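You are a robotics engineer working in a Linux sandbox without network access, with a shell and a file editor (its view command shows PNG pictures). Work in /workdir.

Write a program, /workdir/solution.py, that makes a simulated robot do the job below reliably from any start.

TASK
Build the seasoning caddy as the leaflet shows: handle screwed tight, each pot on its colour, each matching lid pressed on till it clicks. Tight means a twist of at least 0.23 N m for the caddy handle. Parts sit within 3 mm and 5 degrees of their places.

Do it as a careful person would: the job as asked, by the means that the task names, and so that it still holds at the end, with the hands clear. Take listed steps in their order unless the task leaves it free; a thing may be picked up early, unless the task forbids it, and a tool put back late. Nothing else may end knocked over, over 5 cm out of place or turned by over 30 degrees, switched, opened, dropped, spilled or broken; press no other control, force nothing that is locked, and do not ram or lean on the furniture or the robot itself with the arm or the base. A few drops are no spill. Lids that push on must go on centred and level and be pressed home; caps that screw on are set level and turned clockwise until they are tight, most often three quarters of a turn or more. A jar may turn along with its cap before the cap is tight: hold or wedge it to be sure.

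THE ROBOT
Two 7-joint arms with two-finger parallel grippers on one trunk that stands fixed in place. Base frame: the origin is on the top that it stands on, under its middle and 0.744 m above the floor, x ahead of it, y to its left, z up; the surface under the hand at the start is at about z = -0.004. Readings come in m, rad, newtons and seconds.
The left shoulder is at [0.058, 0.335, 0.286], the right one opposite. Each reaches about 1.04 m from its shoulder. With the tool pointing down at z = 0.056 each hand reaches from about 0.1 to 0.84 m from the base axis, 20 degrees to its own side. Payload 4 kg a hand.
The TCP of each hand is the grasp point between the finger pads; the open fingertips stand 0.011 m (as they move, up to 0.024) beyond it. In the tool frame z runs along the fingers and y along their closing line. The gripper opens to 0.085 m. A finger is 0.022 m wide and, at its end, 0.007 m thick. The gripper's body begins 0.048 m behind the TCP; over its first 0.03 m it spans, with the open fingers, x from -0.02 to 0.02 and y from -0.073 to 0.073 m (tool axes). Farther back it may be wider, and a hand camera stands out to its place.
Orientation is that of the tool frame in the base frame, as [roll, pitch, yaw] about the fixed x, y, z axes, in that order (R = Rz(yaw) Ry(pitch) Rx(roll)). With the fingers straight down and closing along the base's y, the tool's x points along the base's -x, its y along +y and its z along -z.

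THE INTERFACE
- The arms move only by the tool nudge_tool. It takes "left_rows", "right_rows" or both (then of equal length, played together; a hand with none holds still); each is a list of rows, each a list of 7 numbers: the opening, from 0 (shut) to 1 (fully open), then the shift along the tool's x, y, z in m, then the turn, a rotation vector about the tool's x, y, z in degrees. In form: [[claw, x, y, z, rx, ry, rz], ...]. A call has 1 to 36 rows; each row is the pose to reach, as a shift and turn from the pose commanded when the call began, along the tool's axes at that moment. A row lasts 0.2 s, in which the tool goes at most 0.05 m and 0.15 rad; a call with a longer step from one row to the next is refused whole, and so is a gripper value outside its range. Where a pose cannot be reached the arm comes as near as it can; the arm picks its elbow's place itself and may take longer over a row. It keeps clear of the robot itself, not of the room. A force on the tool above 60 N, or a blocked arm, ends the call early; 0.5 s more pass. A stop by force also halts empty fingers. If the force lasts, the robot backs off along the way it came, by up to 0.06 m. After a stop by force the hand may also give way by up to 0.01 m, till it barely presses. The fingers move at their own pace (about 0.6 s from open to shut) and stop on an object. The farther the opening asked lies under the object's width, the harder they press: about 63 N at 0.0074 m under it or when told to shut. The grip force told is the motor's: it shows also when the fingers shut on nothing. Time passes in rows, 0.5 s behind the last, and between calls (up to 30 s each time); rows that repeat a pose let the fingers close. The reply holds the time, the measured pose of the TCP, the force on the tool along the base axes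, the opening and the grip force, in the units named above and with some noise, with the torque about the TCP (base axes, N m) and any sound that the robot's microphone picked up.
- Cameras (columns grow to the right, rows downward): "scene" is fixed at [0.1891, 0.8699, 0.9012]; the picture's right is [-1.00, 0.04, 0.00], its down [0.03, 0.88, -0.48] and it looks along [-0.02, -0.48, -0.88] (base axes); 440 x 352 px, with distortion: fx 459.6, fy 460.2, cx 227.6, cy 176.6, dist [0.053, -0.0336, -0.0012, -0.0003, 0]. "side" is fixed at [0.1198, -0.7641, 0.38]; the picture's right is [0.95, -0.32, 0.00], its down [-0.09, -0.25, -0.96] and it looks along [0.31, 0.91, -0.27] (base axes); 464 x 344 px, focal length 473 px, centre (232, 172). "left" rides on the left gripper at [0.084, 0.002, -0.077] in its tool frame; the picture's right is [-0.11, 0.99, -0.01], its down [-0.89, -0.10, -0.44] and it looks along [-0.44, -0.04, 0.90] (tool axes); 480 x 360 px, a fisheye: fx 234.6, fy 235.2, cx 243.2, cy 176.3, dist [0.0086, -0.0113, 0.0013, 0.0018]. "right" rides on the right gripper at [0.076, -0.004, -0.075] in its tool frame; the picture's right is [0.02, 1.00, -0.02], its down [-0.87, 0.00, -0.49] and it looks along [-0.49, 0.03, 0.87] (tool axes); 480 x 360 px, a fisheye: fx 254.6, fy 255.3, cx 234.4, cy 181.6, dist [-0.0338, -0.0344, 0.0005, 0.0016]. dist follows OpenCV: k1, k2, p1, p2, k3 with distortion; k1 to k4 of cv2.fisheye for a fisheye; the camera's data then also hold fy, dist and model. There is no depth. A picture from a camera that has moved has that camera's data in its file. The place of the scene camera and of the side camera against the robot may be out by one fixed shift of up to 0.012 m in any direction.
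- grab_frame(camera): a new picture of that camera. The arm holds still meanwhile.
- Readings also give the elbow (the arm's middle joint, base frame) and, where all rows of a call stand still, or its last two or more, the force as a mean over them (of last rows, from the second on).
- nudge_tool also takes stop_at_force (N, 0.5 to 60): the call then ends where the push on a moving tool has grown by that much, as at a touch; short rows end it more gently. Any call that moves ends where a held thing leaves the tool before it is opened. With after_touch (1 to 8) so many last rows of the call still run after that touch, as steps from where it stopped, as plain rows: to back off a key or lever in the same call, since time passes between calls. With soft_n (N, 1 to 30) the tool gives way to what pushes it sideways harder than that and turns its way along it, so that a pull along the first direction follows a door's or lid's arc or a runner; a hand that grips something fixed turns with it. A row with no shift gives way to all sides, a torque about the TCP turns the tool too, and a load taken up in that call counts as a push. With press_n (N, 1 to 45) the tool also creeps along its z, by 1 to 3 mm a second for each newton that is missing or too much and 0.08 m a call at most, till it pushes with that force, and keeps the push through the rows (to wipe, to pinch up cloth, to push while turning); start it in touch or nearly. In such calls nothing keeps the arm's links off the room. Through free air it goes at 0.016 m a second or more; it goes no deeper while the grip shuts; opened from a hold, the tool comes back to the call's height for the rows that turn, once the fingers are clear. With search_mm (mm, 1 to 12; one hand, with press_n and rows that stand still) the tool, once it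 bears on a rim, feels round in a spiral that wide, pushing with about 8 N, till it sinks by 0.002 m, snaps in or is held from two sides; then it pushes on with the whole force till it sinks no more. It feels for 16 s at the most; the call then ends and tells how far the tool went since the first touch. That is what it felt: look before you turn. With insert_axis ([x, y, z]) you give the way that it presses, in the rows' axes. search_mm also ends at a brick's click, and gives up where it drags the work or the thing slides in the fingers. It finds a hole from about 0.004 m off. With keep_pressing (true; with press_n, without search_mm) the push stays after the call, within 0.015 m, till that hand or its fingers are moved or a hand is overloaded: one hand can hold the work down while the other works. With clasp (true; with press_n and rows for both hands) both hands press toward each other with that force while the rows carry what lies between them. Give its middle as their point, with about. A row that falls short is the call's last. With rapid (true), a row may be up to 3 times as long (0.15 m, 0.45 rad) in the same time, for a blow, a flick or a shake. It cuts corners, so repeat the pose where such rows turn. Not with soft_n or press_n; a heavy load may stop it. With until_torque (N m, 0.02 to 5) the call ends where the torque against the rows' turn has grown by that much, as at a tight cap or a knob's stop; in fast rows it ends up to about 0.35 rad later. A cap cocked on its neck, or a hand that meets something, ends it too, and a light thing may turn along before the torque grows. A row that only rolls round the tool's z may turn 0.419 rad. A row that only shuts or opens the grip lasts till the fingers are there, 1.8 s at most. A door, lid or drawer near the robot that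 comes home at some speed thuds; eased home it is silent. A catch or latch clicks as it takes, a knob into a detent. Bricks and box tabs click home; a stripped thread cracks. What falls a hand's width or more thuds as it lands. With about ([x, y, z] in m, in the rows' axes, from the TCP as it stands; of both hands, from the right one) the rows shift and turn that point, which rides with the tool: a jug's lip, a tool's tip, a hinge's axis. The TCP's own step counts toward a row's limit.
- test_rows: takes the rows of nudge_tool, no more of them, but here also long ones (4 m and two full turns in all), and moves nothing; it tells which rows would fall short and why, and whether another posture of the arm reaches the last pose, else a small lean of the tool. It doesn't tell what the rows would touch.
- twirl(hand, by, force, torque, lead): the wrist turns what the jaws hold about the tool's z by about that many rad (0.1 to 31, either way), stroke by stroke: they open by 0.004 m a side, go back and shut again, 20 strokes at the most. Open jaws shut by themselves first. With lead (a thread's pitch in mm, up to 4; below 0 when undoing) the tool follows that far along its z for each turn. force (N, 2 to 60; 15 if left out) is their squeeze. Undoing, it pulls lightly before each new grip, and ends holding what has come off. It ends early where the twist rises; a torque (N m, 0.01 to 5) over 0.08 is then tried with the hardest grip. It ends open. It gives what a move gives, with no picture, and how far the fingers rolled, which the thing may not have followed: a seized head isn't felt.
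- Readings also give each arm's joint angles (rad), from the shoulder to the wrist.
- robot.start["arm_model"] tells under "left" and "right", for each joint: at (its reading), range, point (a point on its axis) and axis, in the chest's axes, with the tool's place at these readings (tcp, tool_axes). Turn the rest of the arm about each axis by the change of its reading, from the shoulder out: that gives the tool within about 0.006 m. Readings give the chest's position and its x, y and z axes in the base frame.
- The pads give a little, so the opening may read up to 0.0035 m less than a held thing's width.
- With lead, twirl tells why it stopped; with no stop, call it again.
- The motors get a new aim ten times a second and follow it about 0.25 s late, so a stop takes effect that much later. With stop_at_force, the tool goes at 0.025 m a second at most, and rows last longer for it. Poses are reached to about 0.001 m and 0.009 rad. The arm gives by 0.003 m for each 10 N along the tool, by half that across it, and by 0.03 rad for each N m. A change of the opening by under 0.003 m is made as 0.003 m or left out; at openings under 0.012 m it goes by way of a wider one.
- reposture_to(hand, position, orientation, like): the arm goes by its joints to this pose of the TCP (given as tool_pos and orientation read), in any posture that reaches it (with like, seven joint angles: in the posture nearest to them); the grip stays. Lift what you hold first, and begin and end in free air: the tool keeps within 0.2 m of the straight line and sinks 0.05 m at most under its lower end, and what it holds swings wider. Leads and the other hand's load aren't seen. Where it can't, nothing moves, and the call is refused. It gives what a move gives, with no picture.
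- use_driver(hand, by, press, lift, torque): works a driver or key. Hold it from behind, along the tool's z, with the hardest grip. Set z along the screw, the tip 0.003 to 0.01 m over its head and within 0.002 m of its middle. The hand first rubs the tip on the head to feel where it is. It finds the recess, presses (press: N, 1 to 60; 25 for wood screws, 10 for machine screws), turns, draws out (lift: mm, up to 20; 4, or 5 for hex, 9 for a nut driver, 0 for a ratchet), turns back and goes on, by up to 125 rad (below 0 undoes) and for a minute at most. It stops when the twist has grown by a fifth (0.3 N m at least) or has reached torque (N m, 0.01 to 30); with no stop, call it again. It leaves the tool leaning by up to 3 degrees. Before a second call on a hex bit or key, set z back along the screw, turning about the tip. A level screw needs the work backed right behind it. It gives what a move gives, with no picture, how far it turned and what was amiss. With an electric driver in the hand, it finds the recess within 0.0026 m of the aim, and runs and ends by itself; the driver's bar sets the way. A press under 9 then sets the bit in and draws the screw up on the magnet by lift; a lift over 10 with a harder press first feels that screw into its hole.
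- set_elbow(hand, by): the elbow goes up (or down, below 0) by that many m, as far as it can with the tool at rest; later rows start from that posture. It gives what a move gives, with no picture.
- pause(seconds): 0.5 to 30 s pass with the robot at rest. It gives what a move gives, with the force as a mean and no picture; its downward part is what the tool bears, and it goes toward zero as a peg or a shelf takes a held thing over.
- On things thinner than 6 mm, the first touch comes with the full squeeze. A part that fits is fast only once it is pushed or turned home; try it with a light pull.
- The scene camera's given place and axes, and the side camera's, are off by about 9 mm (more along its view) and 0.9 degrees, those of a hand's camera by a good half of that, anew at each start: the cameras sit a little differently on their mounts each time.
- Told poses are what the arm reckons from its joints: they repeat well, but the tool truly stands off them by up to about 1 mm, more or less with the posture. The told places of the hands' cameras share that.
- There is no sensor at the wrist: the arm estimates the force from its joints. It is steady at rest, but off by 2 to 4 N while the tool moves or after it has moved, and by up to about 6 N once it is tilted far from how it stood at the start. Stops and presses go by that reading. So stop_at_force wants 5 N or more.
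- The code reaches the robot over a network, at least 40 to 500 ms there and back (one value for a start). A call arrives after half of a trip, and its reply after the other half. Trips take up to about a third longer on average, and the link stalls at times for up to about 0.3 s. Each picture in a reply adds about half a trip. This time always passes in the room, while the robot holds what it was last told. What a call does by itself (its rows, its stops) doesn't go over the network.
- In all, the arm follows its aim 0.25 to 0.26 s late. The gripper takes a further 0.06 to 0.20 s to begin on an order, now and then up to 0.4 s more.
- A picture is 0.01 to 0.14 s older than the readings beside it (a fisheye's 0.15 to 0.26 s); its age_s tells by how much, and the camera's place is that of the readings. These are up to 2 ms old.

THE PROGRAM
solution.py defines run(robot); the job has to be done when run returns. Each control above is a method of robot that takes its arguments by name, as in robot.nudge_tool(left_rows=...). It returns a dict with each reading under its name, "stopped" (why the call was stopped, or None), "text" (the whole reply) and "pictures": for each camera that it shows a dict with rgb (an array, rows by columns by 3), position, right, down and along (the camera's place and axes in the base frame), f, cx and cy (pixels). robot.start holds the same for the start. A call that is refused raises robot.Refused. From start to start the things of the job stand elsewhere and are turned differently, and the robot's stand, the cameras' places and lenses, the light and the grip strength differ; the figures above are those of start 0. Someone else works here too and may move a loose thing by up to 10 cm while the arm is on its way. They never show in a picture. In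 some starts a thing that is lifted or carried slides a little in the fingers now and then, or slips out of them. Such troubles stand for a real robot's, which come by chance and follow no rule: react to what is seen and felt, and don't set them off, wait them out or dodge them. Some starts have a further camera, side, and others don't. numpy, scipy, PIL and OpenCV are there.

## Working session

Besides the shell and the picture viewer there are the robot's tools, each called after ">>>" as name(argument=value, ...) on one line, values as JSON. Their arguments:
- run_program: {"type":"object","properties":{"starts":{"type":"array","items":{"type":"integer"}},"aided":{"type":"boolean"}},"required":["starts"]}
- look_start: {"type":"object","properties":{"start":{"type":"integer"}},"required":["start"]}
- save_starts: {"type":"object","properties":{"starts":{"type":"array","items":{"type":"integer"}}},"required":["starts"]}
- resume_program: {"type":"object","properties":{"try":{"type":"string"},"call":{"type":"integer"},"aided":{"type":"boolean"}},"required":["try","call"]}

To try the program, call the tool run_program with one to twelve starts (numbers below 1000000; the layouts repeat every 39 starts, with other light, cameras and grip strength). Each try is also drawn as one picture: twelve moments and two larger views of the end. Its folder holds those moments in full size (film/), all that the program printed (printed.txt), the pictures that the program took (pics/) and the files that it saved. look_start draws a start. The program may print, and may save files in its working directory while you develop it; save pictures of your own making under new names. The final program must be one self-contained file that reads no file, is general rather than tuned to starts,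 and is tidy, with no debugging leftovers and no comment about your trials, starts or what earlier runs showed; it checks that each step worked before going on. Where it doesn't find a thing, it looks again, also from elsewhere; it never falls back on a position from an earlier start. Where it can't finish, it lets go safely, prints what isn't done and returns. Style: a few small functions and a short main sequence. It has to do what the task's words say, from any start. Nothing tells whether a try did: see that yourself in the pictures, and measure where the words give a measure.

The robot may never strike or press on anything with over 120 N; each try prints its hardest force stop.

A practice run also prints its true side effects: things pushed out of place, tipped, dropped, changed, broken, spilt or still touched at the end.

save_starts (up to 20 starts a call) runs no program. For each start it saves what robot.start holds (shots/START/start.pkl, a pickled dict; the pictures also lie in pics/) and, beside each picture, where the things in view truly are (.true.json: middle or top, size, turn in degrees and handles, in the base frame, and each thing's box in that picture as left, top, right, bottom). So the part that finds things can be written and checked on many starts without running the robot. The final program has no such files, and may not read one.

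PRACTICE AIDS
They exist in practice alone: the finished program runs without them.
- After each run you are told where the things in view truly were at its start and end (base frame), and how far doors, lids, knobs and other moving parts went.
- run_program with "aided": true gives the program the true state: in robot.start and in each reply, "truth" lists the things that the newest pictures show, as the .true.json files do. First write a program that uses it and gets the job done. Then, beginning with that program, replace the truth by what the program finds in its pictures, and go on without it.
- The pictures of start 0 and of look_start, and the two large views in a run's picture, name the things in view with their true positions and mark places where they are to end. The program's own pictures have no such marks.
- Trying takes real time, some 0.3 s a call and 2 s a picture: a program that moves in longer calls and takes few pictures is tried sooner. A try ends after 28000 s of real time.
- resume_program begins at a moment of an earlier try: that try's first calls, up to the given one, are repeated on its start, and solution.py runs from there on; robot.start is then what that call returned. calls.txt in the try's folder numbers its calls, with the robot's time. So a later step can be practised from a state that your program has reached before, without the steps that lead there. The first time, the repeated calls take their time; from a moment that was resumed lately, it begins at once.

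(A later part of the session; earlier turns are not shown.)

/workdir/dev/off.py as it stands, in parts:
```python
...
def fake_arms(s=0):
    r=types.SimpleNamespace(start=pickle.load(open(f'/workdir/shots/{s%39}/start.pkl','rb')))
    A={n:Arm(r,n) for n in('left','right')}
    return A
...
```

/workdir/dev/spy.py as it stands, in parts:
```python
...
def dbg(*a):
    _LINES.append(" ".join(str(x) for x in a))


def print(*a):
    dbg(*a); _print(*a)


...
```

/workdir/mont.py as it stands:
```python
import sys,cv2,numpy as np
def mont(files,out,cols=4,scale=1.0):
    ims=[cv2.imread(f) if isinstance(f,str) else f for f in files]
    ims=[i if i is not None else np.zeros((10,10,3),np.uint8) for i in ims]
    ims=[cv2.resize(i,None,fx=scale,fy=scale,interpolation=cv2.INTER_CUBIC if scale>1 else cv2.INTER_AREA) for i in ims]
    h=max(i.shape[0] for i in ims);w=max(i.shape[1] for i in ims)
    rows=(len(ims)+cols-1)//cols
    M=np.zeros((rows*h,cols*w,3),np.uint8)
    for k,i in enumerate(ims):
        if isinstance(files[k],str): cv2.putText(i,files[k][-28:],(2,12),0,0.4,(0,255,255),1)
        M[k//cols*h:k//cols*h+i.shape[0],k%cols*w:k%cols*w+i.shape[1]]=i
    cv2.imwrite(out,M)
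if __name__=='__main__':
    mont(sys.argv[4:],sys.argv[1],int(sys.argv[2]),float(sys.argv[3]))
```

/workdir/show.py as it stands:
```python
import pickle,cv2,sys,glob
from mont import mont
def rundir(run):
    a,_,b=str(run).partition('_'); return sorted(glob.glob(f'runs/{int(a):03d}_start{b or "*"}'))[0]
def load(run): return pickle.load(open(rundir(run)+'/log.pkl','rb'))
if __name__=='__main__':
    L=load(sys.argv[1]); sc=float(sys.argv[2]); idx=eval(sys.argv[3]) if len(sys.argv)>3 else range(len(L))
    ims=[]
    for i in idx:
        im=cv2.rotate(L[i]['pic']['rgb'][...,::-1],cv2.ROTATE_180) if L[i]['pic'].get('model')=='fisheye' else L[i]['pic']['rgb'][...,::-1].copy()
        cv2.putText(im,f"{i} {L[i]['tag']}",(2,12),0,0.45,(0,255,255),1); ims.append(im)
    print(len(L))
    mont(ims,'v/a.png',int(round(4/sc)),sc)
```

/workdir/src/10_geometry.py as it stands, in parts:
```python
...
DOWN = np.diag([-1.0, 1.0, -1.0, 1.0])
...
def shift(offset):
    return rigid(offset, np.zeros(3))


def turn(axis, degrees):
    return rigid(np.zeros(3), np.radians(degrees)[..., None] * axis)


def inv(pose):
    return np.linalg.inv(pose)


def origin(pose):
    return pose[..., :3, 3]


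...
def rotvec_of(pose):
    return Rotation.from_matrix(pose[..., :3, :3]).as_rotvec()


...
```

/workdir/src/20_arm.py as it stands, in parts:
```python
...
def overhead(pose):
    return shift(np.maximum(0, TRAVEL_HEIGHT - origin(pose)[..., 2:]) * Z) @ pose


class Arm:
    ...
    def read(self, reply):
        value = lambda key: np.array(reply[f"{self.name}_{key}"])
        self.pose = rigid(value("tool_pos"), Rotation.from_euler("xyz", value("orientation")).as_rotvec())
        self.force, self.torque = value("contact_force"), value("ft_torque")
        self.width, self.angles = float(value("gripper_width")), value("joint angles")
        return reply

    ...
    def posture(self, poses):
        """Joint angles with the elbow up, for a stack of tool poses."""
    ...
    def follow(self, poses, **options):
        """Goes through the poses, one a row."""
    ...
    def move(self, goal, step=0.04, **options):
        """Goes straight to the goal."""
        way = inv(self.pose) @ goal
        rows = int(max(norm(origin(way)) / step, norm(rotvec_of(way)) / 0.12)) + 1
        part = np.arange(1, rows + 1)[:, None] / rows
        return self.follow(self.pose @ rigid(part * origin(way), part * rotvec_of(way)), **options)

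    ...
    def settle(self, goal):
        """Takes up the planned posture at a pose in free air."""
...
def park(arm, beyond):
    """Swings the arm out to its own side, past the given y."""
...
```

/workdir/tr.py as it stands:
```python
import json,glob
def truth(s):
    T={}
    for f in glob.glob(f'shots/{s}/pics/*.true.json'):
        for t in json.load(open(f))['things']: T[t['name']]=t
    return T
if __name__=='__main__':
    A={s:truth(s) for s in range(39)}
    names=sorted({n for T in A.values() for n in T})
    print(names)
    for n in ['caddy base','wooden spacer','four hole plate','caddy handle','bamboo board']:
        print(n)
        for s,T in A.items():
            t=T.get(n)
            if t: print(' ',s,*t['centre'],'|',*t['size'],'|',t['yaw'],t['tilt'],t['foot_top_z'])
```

```bash
cd /workdir && python3 show.py 13_21 0.8 "[0,1,2,3,5,6,7,8,13,14]" && python3 -c "
from tr import truth
import json
T=truth(21)
for n,t in T.items(): print(n,{k:v for k,v in t.items() if k not in('name','box')})
" | cut -c1-260; cat runs/013_start21/dbg.txt | head -30 | cut -c1-220
```

```text
17
caddy base {'centre': [0.319, -0.157, 0.041], 'size': [0.142, 0.142, 0.08], 'yaw': -87.0, 'tilt': 0, 'foot_top_z': [0.001, 0.081]}
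wooden spacer {'centre': [0.206, -0.124, 0.003], 'size': [0.02, 0.02, 0.025], 'yaw': 31.0, 'tilt': 0, 'foot_top_z': [-0.01, 0.015]}
four hole plate {'centre': [0.416, -0.433, 0.013], 'size': [0.135, 0.135, 0.023], 'yaw': 170.0, 'tilt': 0, 'foot_top_z': [0.001, 0.024]}
red seasoning pot {'centre': [0.167, 0.047, 0.014], 'size': [0.047, 0.047, 0.059], 'yaw': 88.0, 'tilt': 90, 'foot_top_z': [-0.014, 0.042]}
white seasoning pot {'centre': [0.42, 0.155, 0.031], 'size': [0.047, 0.047, 0.059], 'yaw': 163.0, 'tilt': 0, 'foot_top_z': [0.001, 0.06]}
yellow seasoning pot {'centre': [0.404, 0.035, 0.031], 'size': [0.047, 0.047, 0.059], 'yaw': 126.0, 'tilt': 0, 'foot_top_z': [0.001, 0.06]}
green seasoning pot {'centre': [0.292, 0.19, 0.02], 'size': [0.047, 0.047, 0.059], 'yaw': 27.0, 'tilt': 0, 'foot_top_z': [-0.01, 0.049]}
caddy handle {'centre': [0.201, -0.405, 0.004], 'size': [0.03, 0.03, 0.07], 'yaw': -118.0, 'tilt': 84, 'foot_top_z': [-0.02, 0.028]}
red pot lid {'centre': [0.269, -0.481, 0.015], 'size': [0.049, 0.049, 0.027], 'yaw': 28.0, 'tilt': 0, 'foot_top_z': [0.001, 0.029]}
white pot lid {'centre': [0.403, -0.291, 0.015], 'size': [0.049, 0.049, 0.027], 'yaw': -57.0, 'tilt': 0, 'foot_top_z': [0.001, 0.029]}
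yellow pot lid {'centre': [0.485, -0.041, 0.015], 'size': [0.049, 0.049, 0.027], 'yaw': 3.0, 'tilt': 0, 'foot_top_z': [0.001, 0.029]}
green pot lid {'centre': [0.339, 0.065, 0.015], 'size': [0.049, 0.049, 0.027], 'yaw': -12.0, 'tilt': 0, 'foot_top_z': [0.001, 0.029]}
caddy leaflet {'centre': [0.631, -0.59, 0.125], 'size': [0.427, 0.196, 0.27], 'yaw': -86.0, 'tilt': 0, 'foot_top_z': [-0.01, 0.26]}
bamboo board {'centre': [0.363, -0.166, -0.004], 'size': [0.657, 0.265, 0.011], 'yaw': -89.0, 'tilt': 0, 'foot_top_z': [-0.01, 0.001]}
yellow t-shirt {'centre': [0.322, 0.401, 0.022], 'corners': [[0.273, 0.299, -0.006], [0.439, 0.451, -0.001], [0.365, 0.501, -0.008], [0.224, 0.328, -0.006]], 'top_z': 0.102, 'own_corners': [[0.329, 0.322, -0.008], [0.318, 0.394, -0.008], [0.42, 0.452, -0.009],
   #1 nudge l 1 t1 p[0.45, 0.0905, 0.2596] q[0.24, 0.44, -0.46, 1.5, 0.2, 1.25, 2.42] F[-0.7, 0.3, -0.7] T[-0.1, -0.17, -0.1] w0.0852 g0.0  
   #2 nudge l 5 t4 p[0.2878, 0.1672, 0.3297] q[0.55, -0.06, -0.06, 1.84, 0.0, 1.36, 3.05] F[0.2, 0.2, -0.7] T[0.01, 0.08, -0.09] w0.0852 g0.0  
   #3 repos l 0 t5 p[0.2881, 0.167, 0.33] q[0.55, -0.06, -0.07, 1.84, -0.0, 1.36, 3.05] F[0.1, 0.0, -0.6] T[0.05, 0.06, -0.1] w0.0852 g0.0  
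   #4 nudge r 20 t10 p[0.3665, -0.2382, 0.3241] q[0.91, 0.02, 0.65, 1.79, -0.01, 1.33, -0.84] F[1.1, -1.2, -1.6] T[0.34, 0.19, 0.07] w0.0852 g0.1  
   #5 nudge r 20 t15 p[0.2788, -0.164, 0.3352] q[1.25, -0.11, 0.54, 1.86, 0.06, 1.38, 1.27] F[1.9, -0.6, -0.3] T[0.35, 0.3, 0.06] w0.0852 g0.0  
   #6 nudge r 9 t17 p[0.2483, -0.133, 0.3401] q[1.44, -0.12, 0.56, 1.85, 0.07, 1.4, 2.24] F[0.8, -1.4, -1.5] T[0.4, 0.05, 0.11] w0.0852 g0.0  
   #7 repos r 0 t20 p[0.248, -0.1333, 0.3401] q[0.87, -0.09, 0.06, 1.84, 0.01, 1.39, 2.33] F[-0.3, -0.2, -1.3] T[0.18, -0.11, 0.11] w0.0852 g0.1  
   #8 nudge r 1 t21 p[0.2476, -0.1332, 0.34] q[0.87, -0.09, 0.07, 1.84, 0.0, 1.4, 2.33] F[0.9, -0.2, -0.3] T[0.17, 0.18, 0.15] w0.0852 g0.1  
   #9 pic 0 right
      want [ 0.2476 -0.1333  0.34  ] [ 0.81 -0.09 -0.    1.84 -0.    1.39  2.33] err [0.  0.1 0. ]
   #10 nudge l 20 t26 p[0.3094, 0.2036, 0.3297] q[0.35, -0.06, -0.1, 1.84, -0.01, 1.36, 0.65] F[-1.7, -0.4, -0.5] T[0.03, -0.31, 0.02] w0.0852 g0.1  
   #11 nudge l 20 t30 p[0.3266, 0.2443, 0.3298] q[0.15, -0.06, -0.15, 1.85, -0.01, 1.35, -1.76] F[-0.8, -0.7, 0.4] T[0.01, -0.17, -0.09] w0.0852 g0.0  
   #12 nudge l 9 t33 p[0.3318, 0.2632, 0.3306] q[0.06, -0.06, -0.17, 1.84, -0.0, 1.36, -2.84] F[-0.1, 0.6, -1.1] T[-0.16, -0.02, -0.03] w0.0852 g0.1  
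   #13 repos l 0 t34 p[0.3319, 0.263, 0.3304] q[0.21, -0.06, -0.02, 1.85, -0.0, 1.36, -2.85] F[-0.5, 0.5, -0.9] T[-0.13, -0.01, 0.06] w0.0852 g0.2  
   #14 nudge r 3 t36 p[0.2976, -0.1633, 0.2597] q[0.78, 0.01, 0.18, 2.01, -0.0, 1.12, 2.78] F[0.0, 0.0, 0.5] T[-0.02, -0.04, 0.19] w0.0852 g0.1  
   #15 repos r 0 t37 p[0.2975, -0.1623, 0.2599] q[0.78, 0.01, 0.18, 2.01, -0.0, 1.12, 2.77] F[0.3, -1.0, 0.0] T[0.11, 0.0, 0.25] w0.0852 g0.0  
   #16 nudge r 2 t38 p[0.2981, -0.1621, 0.1997] q[0.76, 0.11, 0.17, 2.13, -0.02, 0.91, 2.8] F[0.0, 0.2, 0.6] T[0.11, 0.05, 0.18] w0.0852 g0.0  
   #17 nudge r 1 t39 p[0.2969, -0.162, 0.2] q[0.76, 0.1, 0.17, 2.14, -0.03, 0.9, 2.8] F[0.0, -0.2, -0.5] T[0.19, -0.07, 0.24] w0.0852 g0.1  
   #18 pic 1 right
      want [ 0.2976 -0.1622  0.2   ] [ 0.61  0.11  0.    2.13 -0.    0.9   2.77] err [0.6552 0.3926 0.    ]
   #19 nudge r 2 t40 p[0.2966, -0.1627, 0.2605] q[0.76, 0.01, 0.16, 2.01, -0.0, 1.12, 2.78] F[-0.1, -0.2, -0.8] T[0.2, 0.14, 0.1] w0.0852 g0.1  
   #20 nudge r 20 t45 p[0.2774, -0.1606, 0.2597] q[0.73, -0.14, -0.13, 2.18, 0.22, 0.94, -0.18] F[1.2, -1.0, -0.4] T[0.15, 0.07, 0.16] w0.0852 g0.1  
   #21 nudge r 7 t47 p[0.2713, -0.1612, 0.26] q[0.58, -0.19, -0.35, 2.24, 0.28, 0.89, -1.2] F[0.6, -0.5, -0.2] T[0.28, 0.11, 0.28] w0.0852 g0.1  
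   #22 repos r 0 t49 p[0.2712, -0.1608, 0.2603] q[0.94, -0.18, -0.06, 2.25, 0.36, 0.92, -1.31] F[0.7, -0.3, -0.7] T[0.15, 0.01, 0.18] w0.0852 g0.1  
   #23 nudge r 1 t50 p[0.2702, -0.1611, 0.2375] q[0.93, -0.15, -0.06, 2.3, 0.38, 0.83, -1.34] F[0.6, -0.1, 1.1] T[0.18, 0.13, 0.29] w0.0852 g0.0  
   #24 nudge r 1 t51 p[0.2716, -0.161, 0.2379] q[0.93, -0.15, -0.07, 2.3, 0.39, 0.83, -1.35] F[1.1, 0.1, 0.1] T[0.07, 0.21, 0.22] w0.0852 g0.0  
   #25 pic 2 right
      want [ 0.2709 -0.161   0.2379] [ 1.01 -0.15 -0.    2.31  0.4   0.84 -1.37] err [ 0.6417 -0.0386  0.2354]
   #26 nudge r 1 t52 p[0.2709, -0.1609, 0.26] q[0.99, -0.19, -0.02, 2.25, 0.37, 0.92, -1.32] F[0.5, -0.7, -0.4] T[0.18, -0.01, 0.15] w0.0852 g0.0  
   #27 nudge r 17 t57 p[0.3527, -0.2768, 0.2598] q[0.45, 0.26, 0.77, 1.89, -0.46, 1.44, -1.55] F[1.2, 1.6, -1.3] T[-0.04, 0.18, 0.26] w0.0852 g0.1  
```

View /workdir/v/a.png

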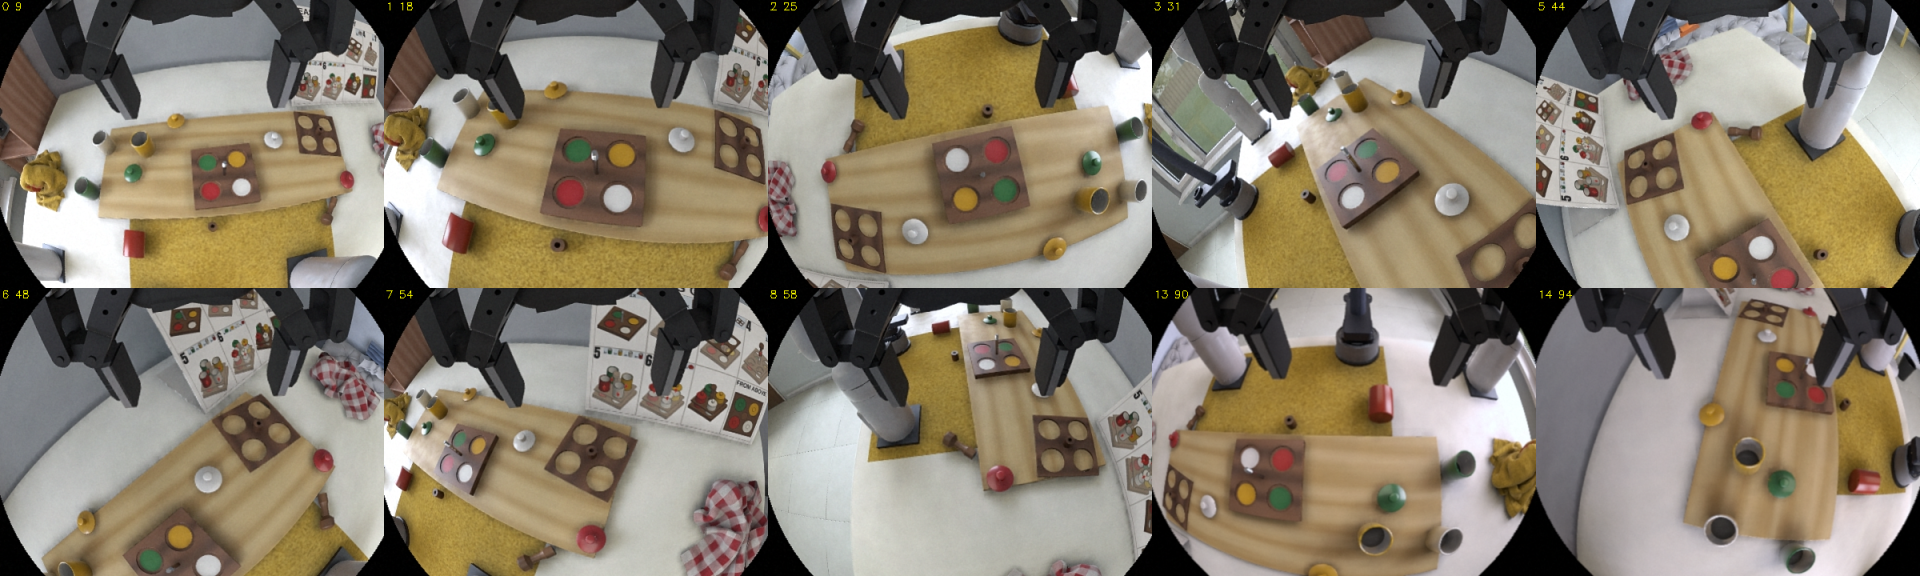

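```bash
cd /workdir && python3 -c "
from show import *
for r in (4,5,10):
    L=load(r); print(r,[(i,l['tag']) for i,l in enumerate(L)], L[0].keys())
"; cat mont.py; python3 -c "
from tr import truth
for s in range(39):
    t=truth(s)['caddy base']; print(s,t['centre'][:2],t['yaw'],end=' | ')
"
```

```text
4 [(0, ''), (1, ''), (2, ''), (3, ''), (4, ''), (5, ''), (6, ''), (7, ''), (8, ''), (9, ''), (10, ''), (11, ''), (12, ''), (13, ''), (14, ''), (15, ''), (16, '')] dict_keys(['tag', 'hand', 'p', 'R', 'pic', 'truth'])
5 [(0, ''), (1, ''), (2, ''), (3, ''), (4, ''), (5, ''), (6, ''), (7, ''), (8, ''), (9, '')] dict_keys(['tag', 'hand', 'p', 'R', 'pic', 'truth'])
10 [(0, ''), (1, ''), (2, ''), (3, ''), (4, ''), (5, ''), (6, ''), (7, ''), (8, ''), (9, ''), (10, ''), (11, ''), (12, ''), (13, ''), (14, ''), (15, ''), (16, ''), (17, ''), (18, ''), (19, ''), (20, ''), (21, ''), (22, ''), (23, '')] dict_keys(['tag', 'hand', 'p', 'R', 'pic', 'truth'])
import sys,cv2,numpy as np
def mont(files,out,cols=4,scale=1.0):
    ims=[cv2.imread(f) if isinstance(f,str) else f for f in files]
    ims=[i if i is not None else np.zeros((10,10,3),np.uint8) for i in ims]
    ims=[cv2.resize(i,None,fx=scale,fy=scale,interpolation=cv2.INTER_CUBIC if scale>1 else cv2.INTER_AREA) for i in ims]
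    h=max(i.shape[0] for i in ims);w=max(i.shape[1] for i in ims)
    rows=(len(ims)+cols-1)//cols
    M=np.zeros((rows*h,cols*w,3),np.uint8)
    for k,i in enumerate(ims):
        if isinstance(files[k],str): cv2.putText(i,files[k][-28:],(2,12),0,0.4,(0,255,255),1)
        M[k//cols*h:k//cols*h+i.shape[0],k%cols*w:k%cols*w+i.shape[1]]=i
    cv2.imwrite(out,M)
if __name__=='__main__':
    mont(sys.argv[4:],sys.argv[1],int(sys.argv[2]),float(sys.argv[3]))
0 [0.268, 0.321] -86.0 | 1 [0.336, 0.211] -74.0 | 2 [0.336, -0.255] -85.0 | 3 [0.344, 0.323] -87.0 | 4 [0.361, 0.264] -97.0 | 5 [0.309, 0.115] -92.0 | 6 [0.324, 0.082] -89.0 | 7 [0.322, -0.269] -103.0 | 8 [0.338, 0.135] -71.0 | 9 [0.336, 0.312] -97.0 | 10 [0.298, 0.287] -98.0 | 11 [0.341, -0.227] -80.0 | 12 [0.318, 0.211] -99.0 | 13 [0.362, 0.098] -105.0 | 14 [0.297, 0.329] -78.0 | 15 [0.298, -0.167] -101.0 | 16 [0.27, 0.091] -94.0 | 17 [0.347, -0.18] -95.0 | 18 [0.328, 0.319] -107.0 | 19 [0.285, 0.327] -75.0 | 20 [0.24, 0.091] -85.0 | 21 [0.319, -0.157] -87.0 | 22 [0.311, 0.248] -86.0 | 23 [0.302, -0.229] -92.0 | 24 [0.338, 0.117] -87.0 | 25 [0.271, -0.339] -95.0 | 26 [0.352, 0.244] -100.0 | 27 [0.311, 0.247] -96.0 | 28 [0.319, -0.205] -99.0 | 29 [0.301, 0.148] -87.0 | 30 [0.305, -0.271] -99.0 | 31 [0.321, 0.129] -95.0 | 32 [0.308, -0.295] -89.0 | 33 [0.246, -0.212] -105.0 | 34 [0.245, 0.048] -94.0 | 35 [0.312, -0.246] -97.0 | 36 [0.322, 0.3] -76.0 | 37 [0.287, -0.288] -84.0 | 38 [0.325, -0.282] -90.0 | 
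```

```bash
cd /workdir && python3 -c "
from show import *
L=load(4)[3:17:2]+load(5)[2:10]+load(10)[2:12:2]
mont([cv2.rotate(l['pic']['rgb'][...,::-1],cv2.ROTATE_180) for l in L],'v/a.png',5,0.75)
"; python3 mont.py v/b.png 3 1.2 shots/25/pics/*scene.png shots/25/pics/*left.png shots/0/pics/*scene.png
```

```text
(no output)
```

View /workdir/v/a.png

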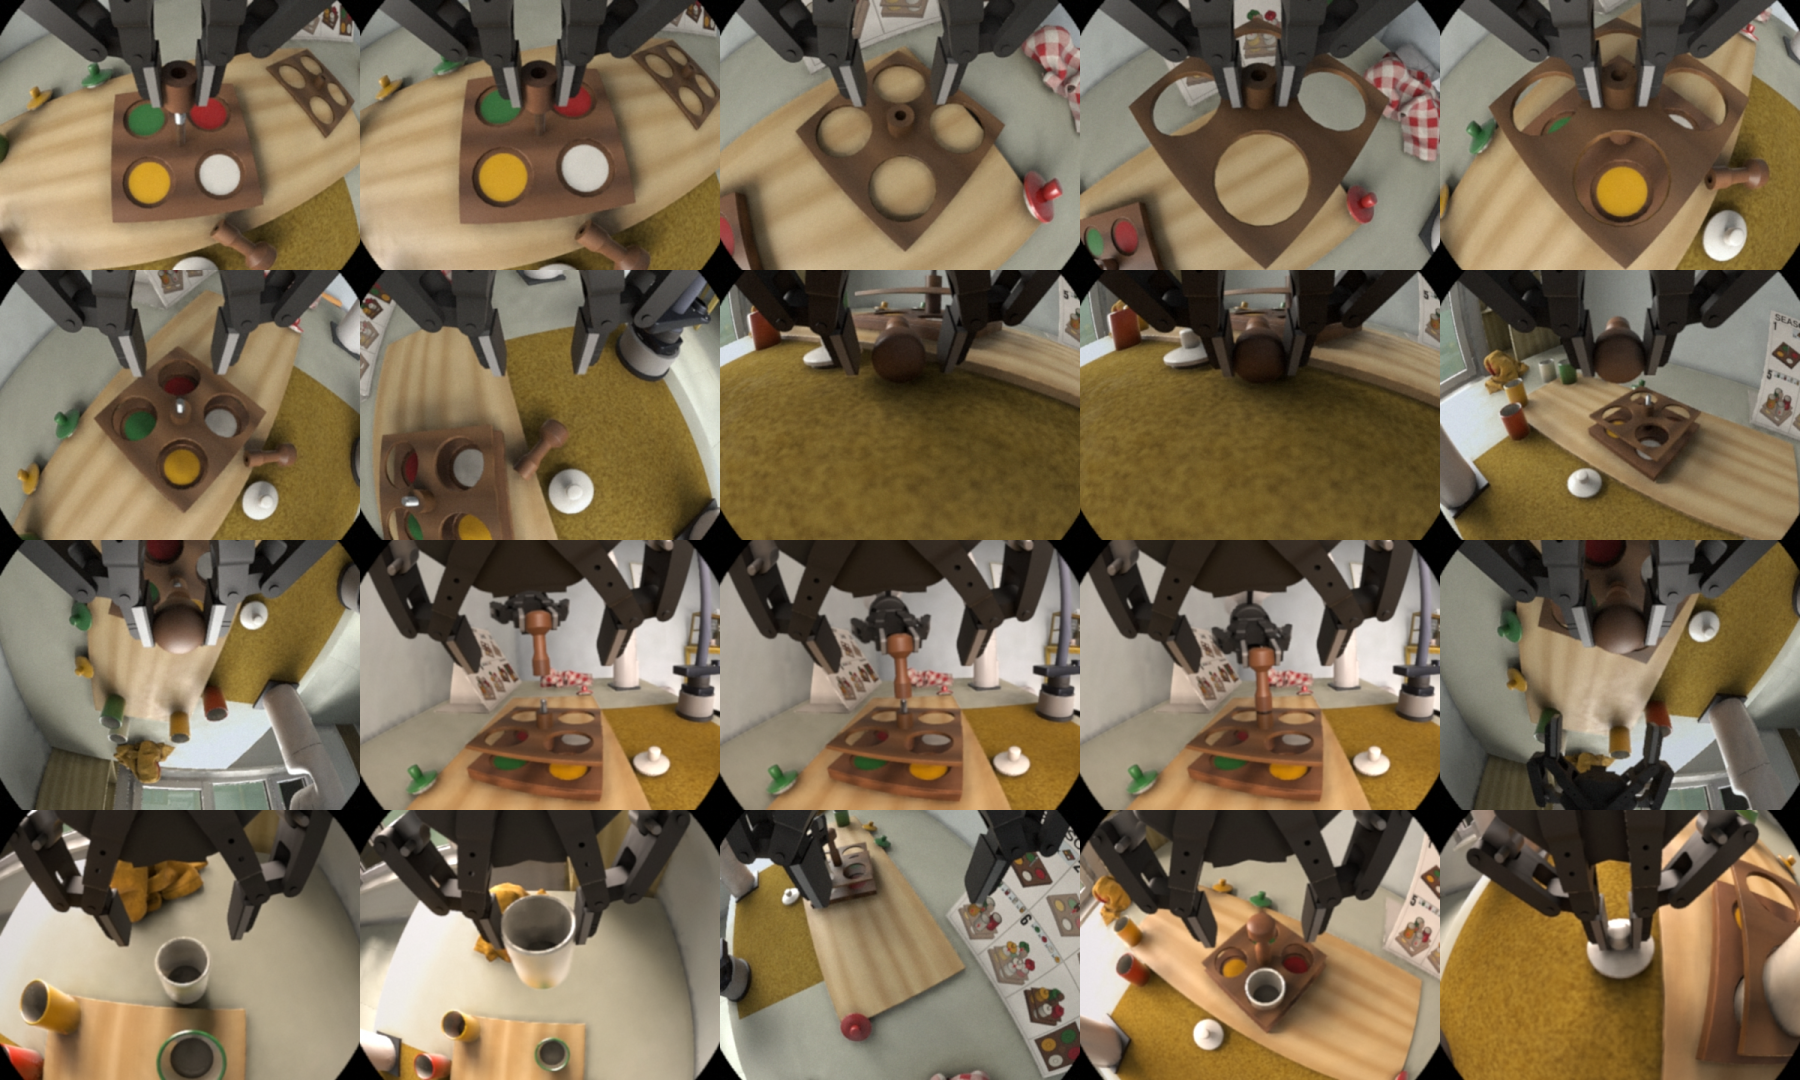

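View /workdir/v/b.png

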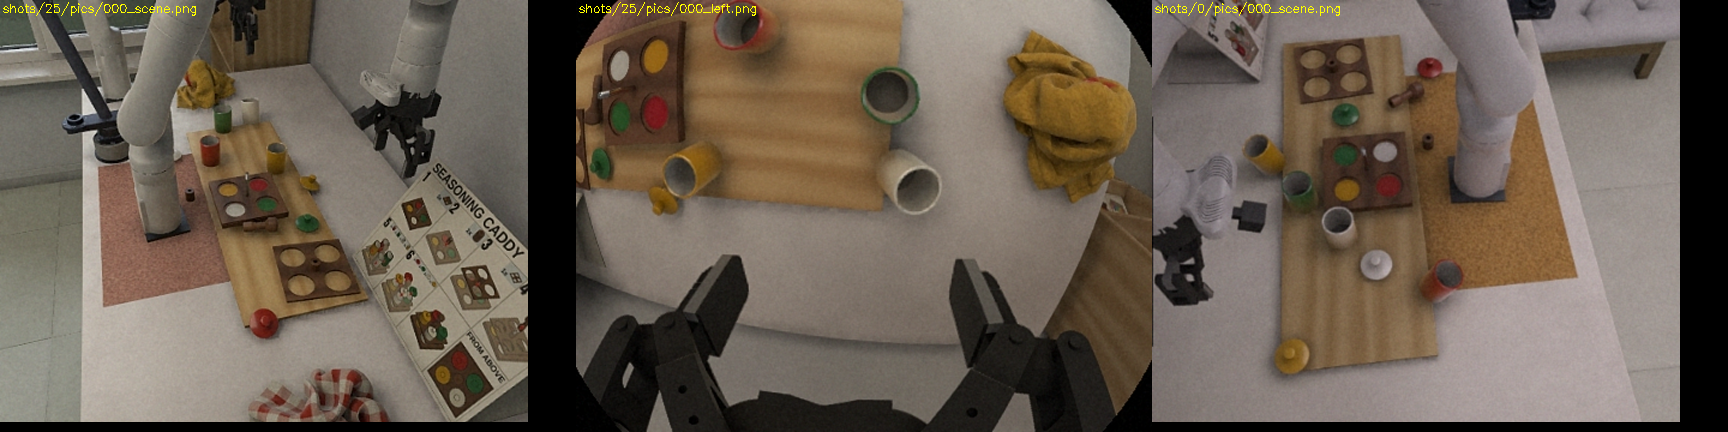

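```bash
cd /workdir && cat > dev/exp.py <<'E'


def run(robot):
    a = Arm(robot, "left")
    G = shift([.36, .2, .26]) @ turn(Z, 100) @ DOWN
    def err(tag, T): dbg(tag, ((origin(a.pose) - origin(T)) * 1e3).round(2), np.degrees(rotvec_of(inv(T) @ a.pose)).round(2))
    def rows(R, **k): a.read(robot.nudge_tool(left_rows=R, **k))
    a.settle(G); err("E settle", G)
    for i in range(2): rows([[1,0,0,0,0,0,0]]*2); err("E hold", G)
    rows([[1,0,0,.04,0,0,0],[1,0,0,.08,0,0,0]]); G = G @ shift([0,0,.08]); err("E down", G)
    for i in range(3): rows([[1,0,0,0,0,0,0]]*2); err("E hold", G)
    rows([[1,0.0004,0,0,0,0,0]]); G = G @ shift([0.0004,0,0]); err("E small", G)
    for i in range(2): rows([[1,0,0,0,0,0,0]]*2); err("E hold", G)
    rows([[1,0,0.04,0,0,0,0]]*4); G = G @ shift([0,0.04,0]); err("E side+3", G)
    for i in range(2): rows([[1,0,0,0,0,0,0]]*2); err("E hold", G)
    rows([[1,0,0,.01*k,0,0,0] for k in range(1,5)], stop_at_force=8); G = G @ shift([0,0,.04]); err("E slow", G)
    for i in range(2): rows([[1,0,0,0,0,0,0]]*2); err("E hold", G)
    rows([[1,0,0,.002*k,0,0,0] for k in range(1,6)], stop_at_force=8); G = G @ shift([0,0,.01]); err("E slower", G)
    for i in range(2): rows([[1,0,0,0,0,0,0]]*2); err("E hold", G)
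    for i in range(3): a.follow([G]); err("E corr", G)
    a.read(robot.pause(seconds=2)); err("E pause", G)
    a.move(overhead(a.pose))
    for p, yaw in (([.3, .62, .26], 200), ([.3, -.15, .26], 30), ([.06, .6, .33], 270)):
        G = shift(p) @ turn(Z, yaw) @ DOWN
        if p[1] < 0: park(Arm(robot, "right"), -.5)
        a.settle(G); err("E settle", G)
E
cat src/10_geometry.py src/20_arm.py src/30_parts.py dev/exp.py dev/spy.py > solution.py
```

```text
(no output)
```

>>> run_program(starts=[13])

```text
start 13: the program crashed; ended at 22 s after 20 calls; force stops 0; side effects: none; picture: runs/014_start13/film.png
truly, at the start (base frame, m): caddy base middle [0.362, 0.098, 0.044], turned -105.0 degrees; wooden spacer middle [0.353, 0.245, 0.014], turned -142.0 degrees; four hole plate middle [0.378, -0.166, 0.013], turned 10.0 degrees; yellow seasoning pot middle [0.308, 0.43, 0.033], turned 137.0 degrees; white seasoning pot middle [0.465, 0.479, 0.022], turned -111.0 degrees; red seasoning pot middle [0.242, 0.343, 0.022], turned 64.0 degrees; green seasoning pot middle [0.469, 0.388, 0.033], turned -135.0 degrees; caddy handle middle [0.234, 0.078, 0.01], turned -160.0 degrees; yellow pot lid middle [0.533, 0.29, 0.012], turned 73.0 degrees; white pot lid middle [0.219, 0.139, 0.005], turned -7.0 degrees; red pot lid middle [0.243, -0.231, 0.013], turned 152.0 degrees; green pot lid middle [0.521, 0.176, 0.012], turned -162.0 degrees; bamboo board middle [0.376, 0.109, -0.004], turned -95.0 degrees; yellow t-shirt middle [0.399, 0.678, 0.022], its own corners (two of the hem, then the upper outer ends) [[0.396, 0.599, -0.008], [0.394, 0.671, -0.008], [0.501, 0.718, -0.009], [0.317, 0.63, -0.009]], the middle of its top edge [0.429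, 0.759, -0.005], 21% lying open
truly, at the end (base frame, m): caddy base middle [0.362, 0.098, 0.044], turned -105.0 degrees; wooden spacer middle [0.353, 0.245, 0.014], turned -142.0 degrees; four hole plate middle [0.378, -0.166, 0.013], turned 10.0 degrees; yellow seasoning pot middle [0.308, 0.43, 0.033], turned 137.0 degrees; white seasoning pot middle [0.465, 0.479, 0.022], turned -111.0 degrees; red seasoning pot middle [0.242, 0.343, 0.022], turned 64.0 degrees; green seasoning pot middle [0.469, 0.388, 0.033], turned -135.0 degrees; caddy handle middle [0.234, 0.078, 0.01], turned -160.0 degrees; yellow pot lid middle [0.533, 0.29, 0.012], turned 73.0 degrees; white pot lid middle [0.219, 0.139, 0.005], turned -7.0 degrees; red pot lid middle [0.243, -0.231, 0.013], turned 152.0 degrees; green pot lid middle [0.521, 0.176, 0.012], turned -162.0 degrees; yellow t-shirt middle [0.399, 0.678, 0.022], its own corners (two of the hem, then the upper outer ends) [[0.396, 0.599, -0.008], [0.394, 0.671, -0.008], [0.501, 0.718, -0.009], [0.317, 0.63, -0.009]], the middle of its top edge [0.429, 0.759, -0.005], 21% lying open; bamboo board middle [0.376, 0.109, -0.004], turned -95.0 degrees
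The left arm keeps its posture: it found no way there; nothing moved
real 16 cpu 0
Traceback (most recent call last):
  File "solution.py", line 449, in run
    _run(Spy(robot))
    ~~~~^^^^^^^^^^^^
  File "solution.py", line 384, in run
    for i in range(3): a.follow([G]); err("E corr", G)
                       ~~~~~~~~^^^^^
  File "solution.py", line 152, in follow
    reply = self.read(self.robot.nudge_tool(**{self.name + "_rows": rows.round(6).tolist()}, **options))
                      ~~~~~~~~~~~~~~~~~~~~~^^^^^^^^^^^^^^^^^^^^^^^^^^^^^^^^^^^^^^^^^^^^^^^^^^^^^^^^^^^^
  File "solution.py", line 422, in call
    r = getattr(s.r, name)(**k)
Refused: row 1 steps farther than a row can; nothing moved
```

```bash
cd /workdir && d=$(ls -d runs/*_start13 | tail -1); grep "^E" $d/dbg.txt; grep repos $d/dbg.txt | cut -c1-200
```

```text
E settle [111.9 287.6  33.3] [ -0.02  -0.02 100.03]
E hold [111.9 287.6  33.3] [ -0.02  -0.02 100.03]
E hold [111.9 287.6  33.3] [ -0.02  -0.02 100.03]
E down [112.  287.9  32.8] [ -0.12   0.06 100.03]
E hold [112.2 287.5  33.6] [ -0.02  -0.02 100.03]
E hold [112.2 287.5  33.6] [ -0.02  -0.02 100.03]
E hold [112.2 287.5  33.6] [ -0.02  -0.02 100.03]
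E small [111.33 287.59  33.2 ] [ -0.02  -0.02 100.03]
E hold [111.53 287.89  33.1 ] [ -0.12   0.06 100.03]
E hold [111.53 287.89  33.1 ] [ -0.02  -0.02 100.03]
E side+3 [150.72 335.34  33.3 ] [ -0.12   0.06 100.03]
E hold [150.72 335.24  33.4 ] [ -0.02  -0.02 100.03]
E hold [150.72 335.24  33.4 ] [ -0.12   0.06 100.03]
E slow [150.62 335.24  33.2 ] [ -0.12   0.06 100.03]
E hold [150.72 335.04  33.4 ] [ -0.02  -0.02 100.03]
E hold [150.72 335.04  33.3 ] [ -0.12   0.06 100.03]
E slower [151.02 335.14  33.1 ] [ -0.12   0.06 100.03]
E hold [151.12 335.14  33.4 ] [ -0.02  -0.02 100.03]
E hold [151.12 335.14  33.4 ] [ -0.12   0.06 100.03]
   #1 reposture_to REFUSED it found no way there; nothing moved
```

```bash
cd /workdir && python3 -c "
from tr import truth
import numpy as np,pickle
np.set_printoptions(precision=3,suppress=True,linewidth=200)
R=[];B=[]
for s in range(39):
    T=truth(s); b=np.array(T['caddy base']['centre'])
    if 'caddy leaflet' in T:
        t=T['caddy leaflet']; a=np.radians(t['yaw']); u=np.array([np.cos(a),np.sin(a)]); v=np.array([-u[1],u[0]]); c=np.array(t['centre'][:2])
        f=[c+k*u*t['size'][0]/2-v*t['size'][1]/2 for k in(-1,1)]
        R.append(np.r_[f[0][0],f[1][0],f[0]-b[:2],f[1]-b[:2],t['yaw'],c[0]])
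    t=T['bamboo board']; B.append(np.r_[np.array(t['centre'][:2])-b[:2],t['size'],t['yaw'],t['centre'][0]])
for M in(R,B):
    M=np.array(M); print(len(M)); print(M.min(0)); print(M.mean(0)); print(M.max(0))
s=pickle.load(open('shots/13/start.pkl','rb')); print(s['right_tool_pos'],s['left_tool_pos'],s['left_joint angles'],s['right_joint angles'])
exec(open('dev/off.py').read()); A=fake_arms(13); a=A['left']; print(a.upper,a.fore,a.hand,a.limits,a.posture(shift([.36, .2, .26]) @ turn(Z, 100) @ DOWN))
"
```

```text
25
[  0.428   0.394   0.145  -0.272   0.123  -0.7   -97.      0.5  ]
[  0.509   0.522   0.195  -0.228   0.208  -0.649 -88.2     0.612]
[  0.571   0.612   0.232  -0.182   0.298  -0.593 -77.      0.682]
39
[  0.006  -0.03    0.646   0.25    0.01  -96.      0.28 ]
[  0.03   -0.004   0.671   0.259   0.011 -89.872   0.341]
[  0.049   0.021   0.699   0.269   0.011 -84.      0.4  ]
[0.3724, 0.0521, 0.2584] [0.4719, 0.4876, 0.2933] [0.208, 0.401, 0.848, 1.52, -0.304, 1.358, -2.475] [0.904, 0.476, 0.033, 1.391, -0.016, 1.274, 2.272]
0.4208625191199616 0.3145264853712641 0.30950008077543373 [[-3.05 -2.2  -3.05  0.03 -3.05 -2.04 -3.05]
 [ 3.05  2.2   3.05  2.53  3.05  2.04  3.05]] [0.41 0.1  0.   1.91 0.   1.13 0.99]
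```

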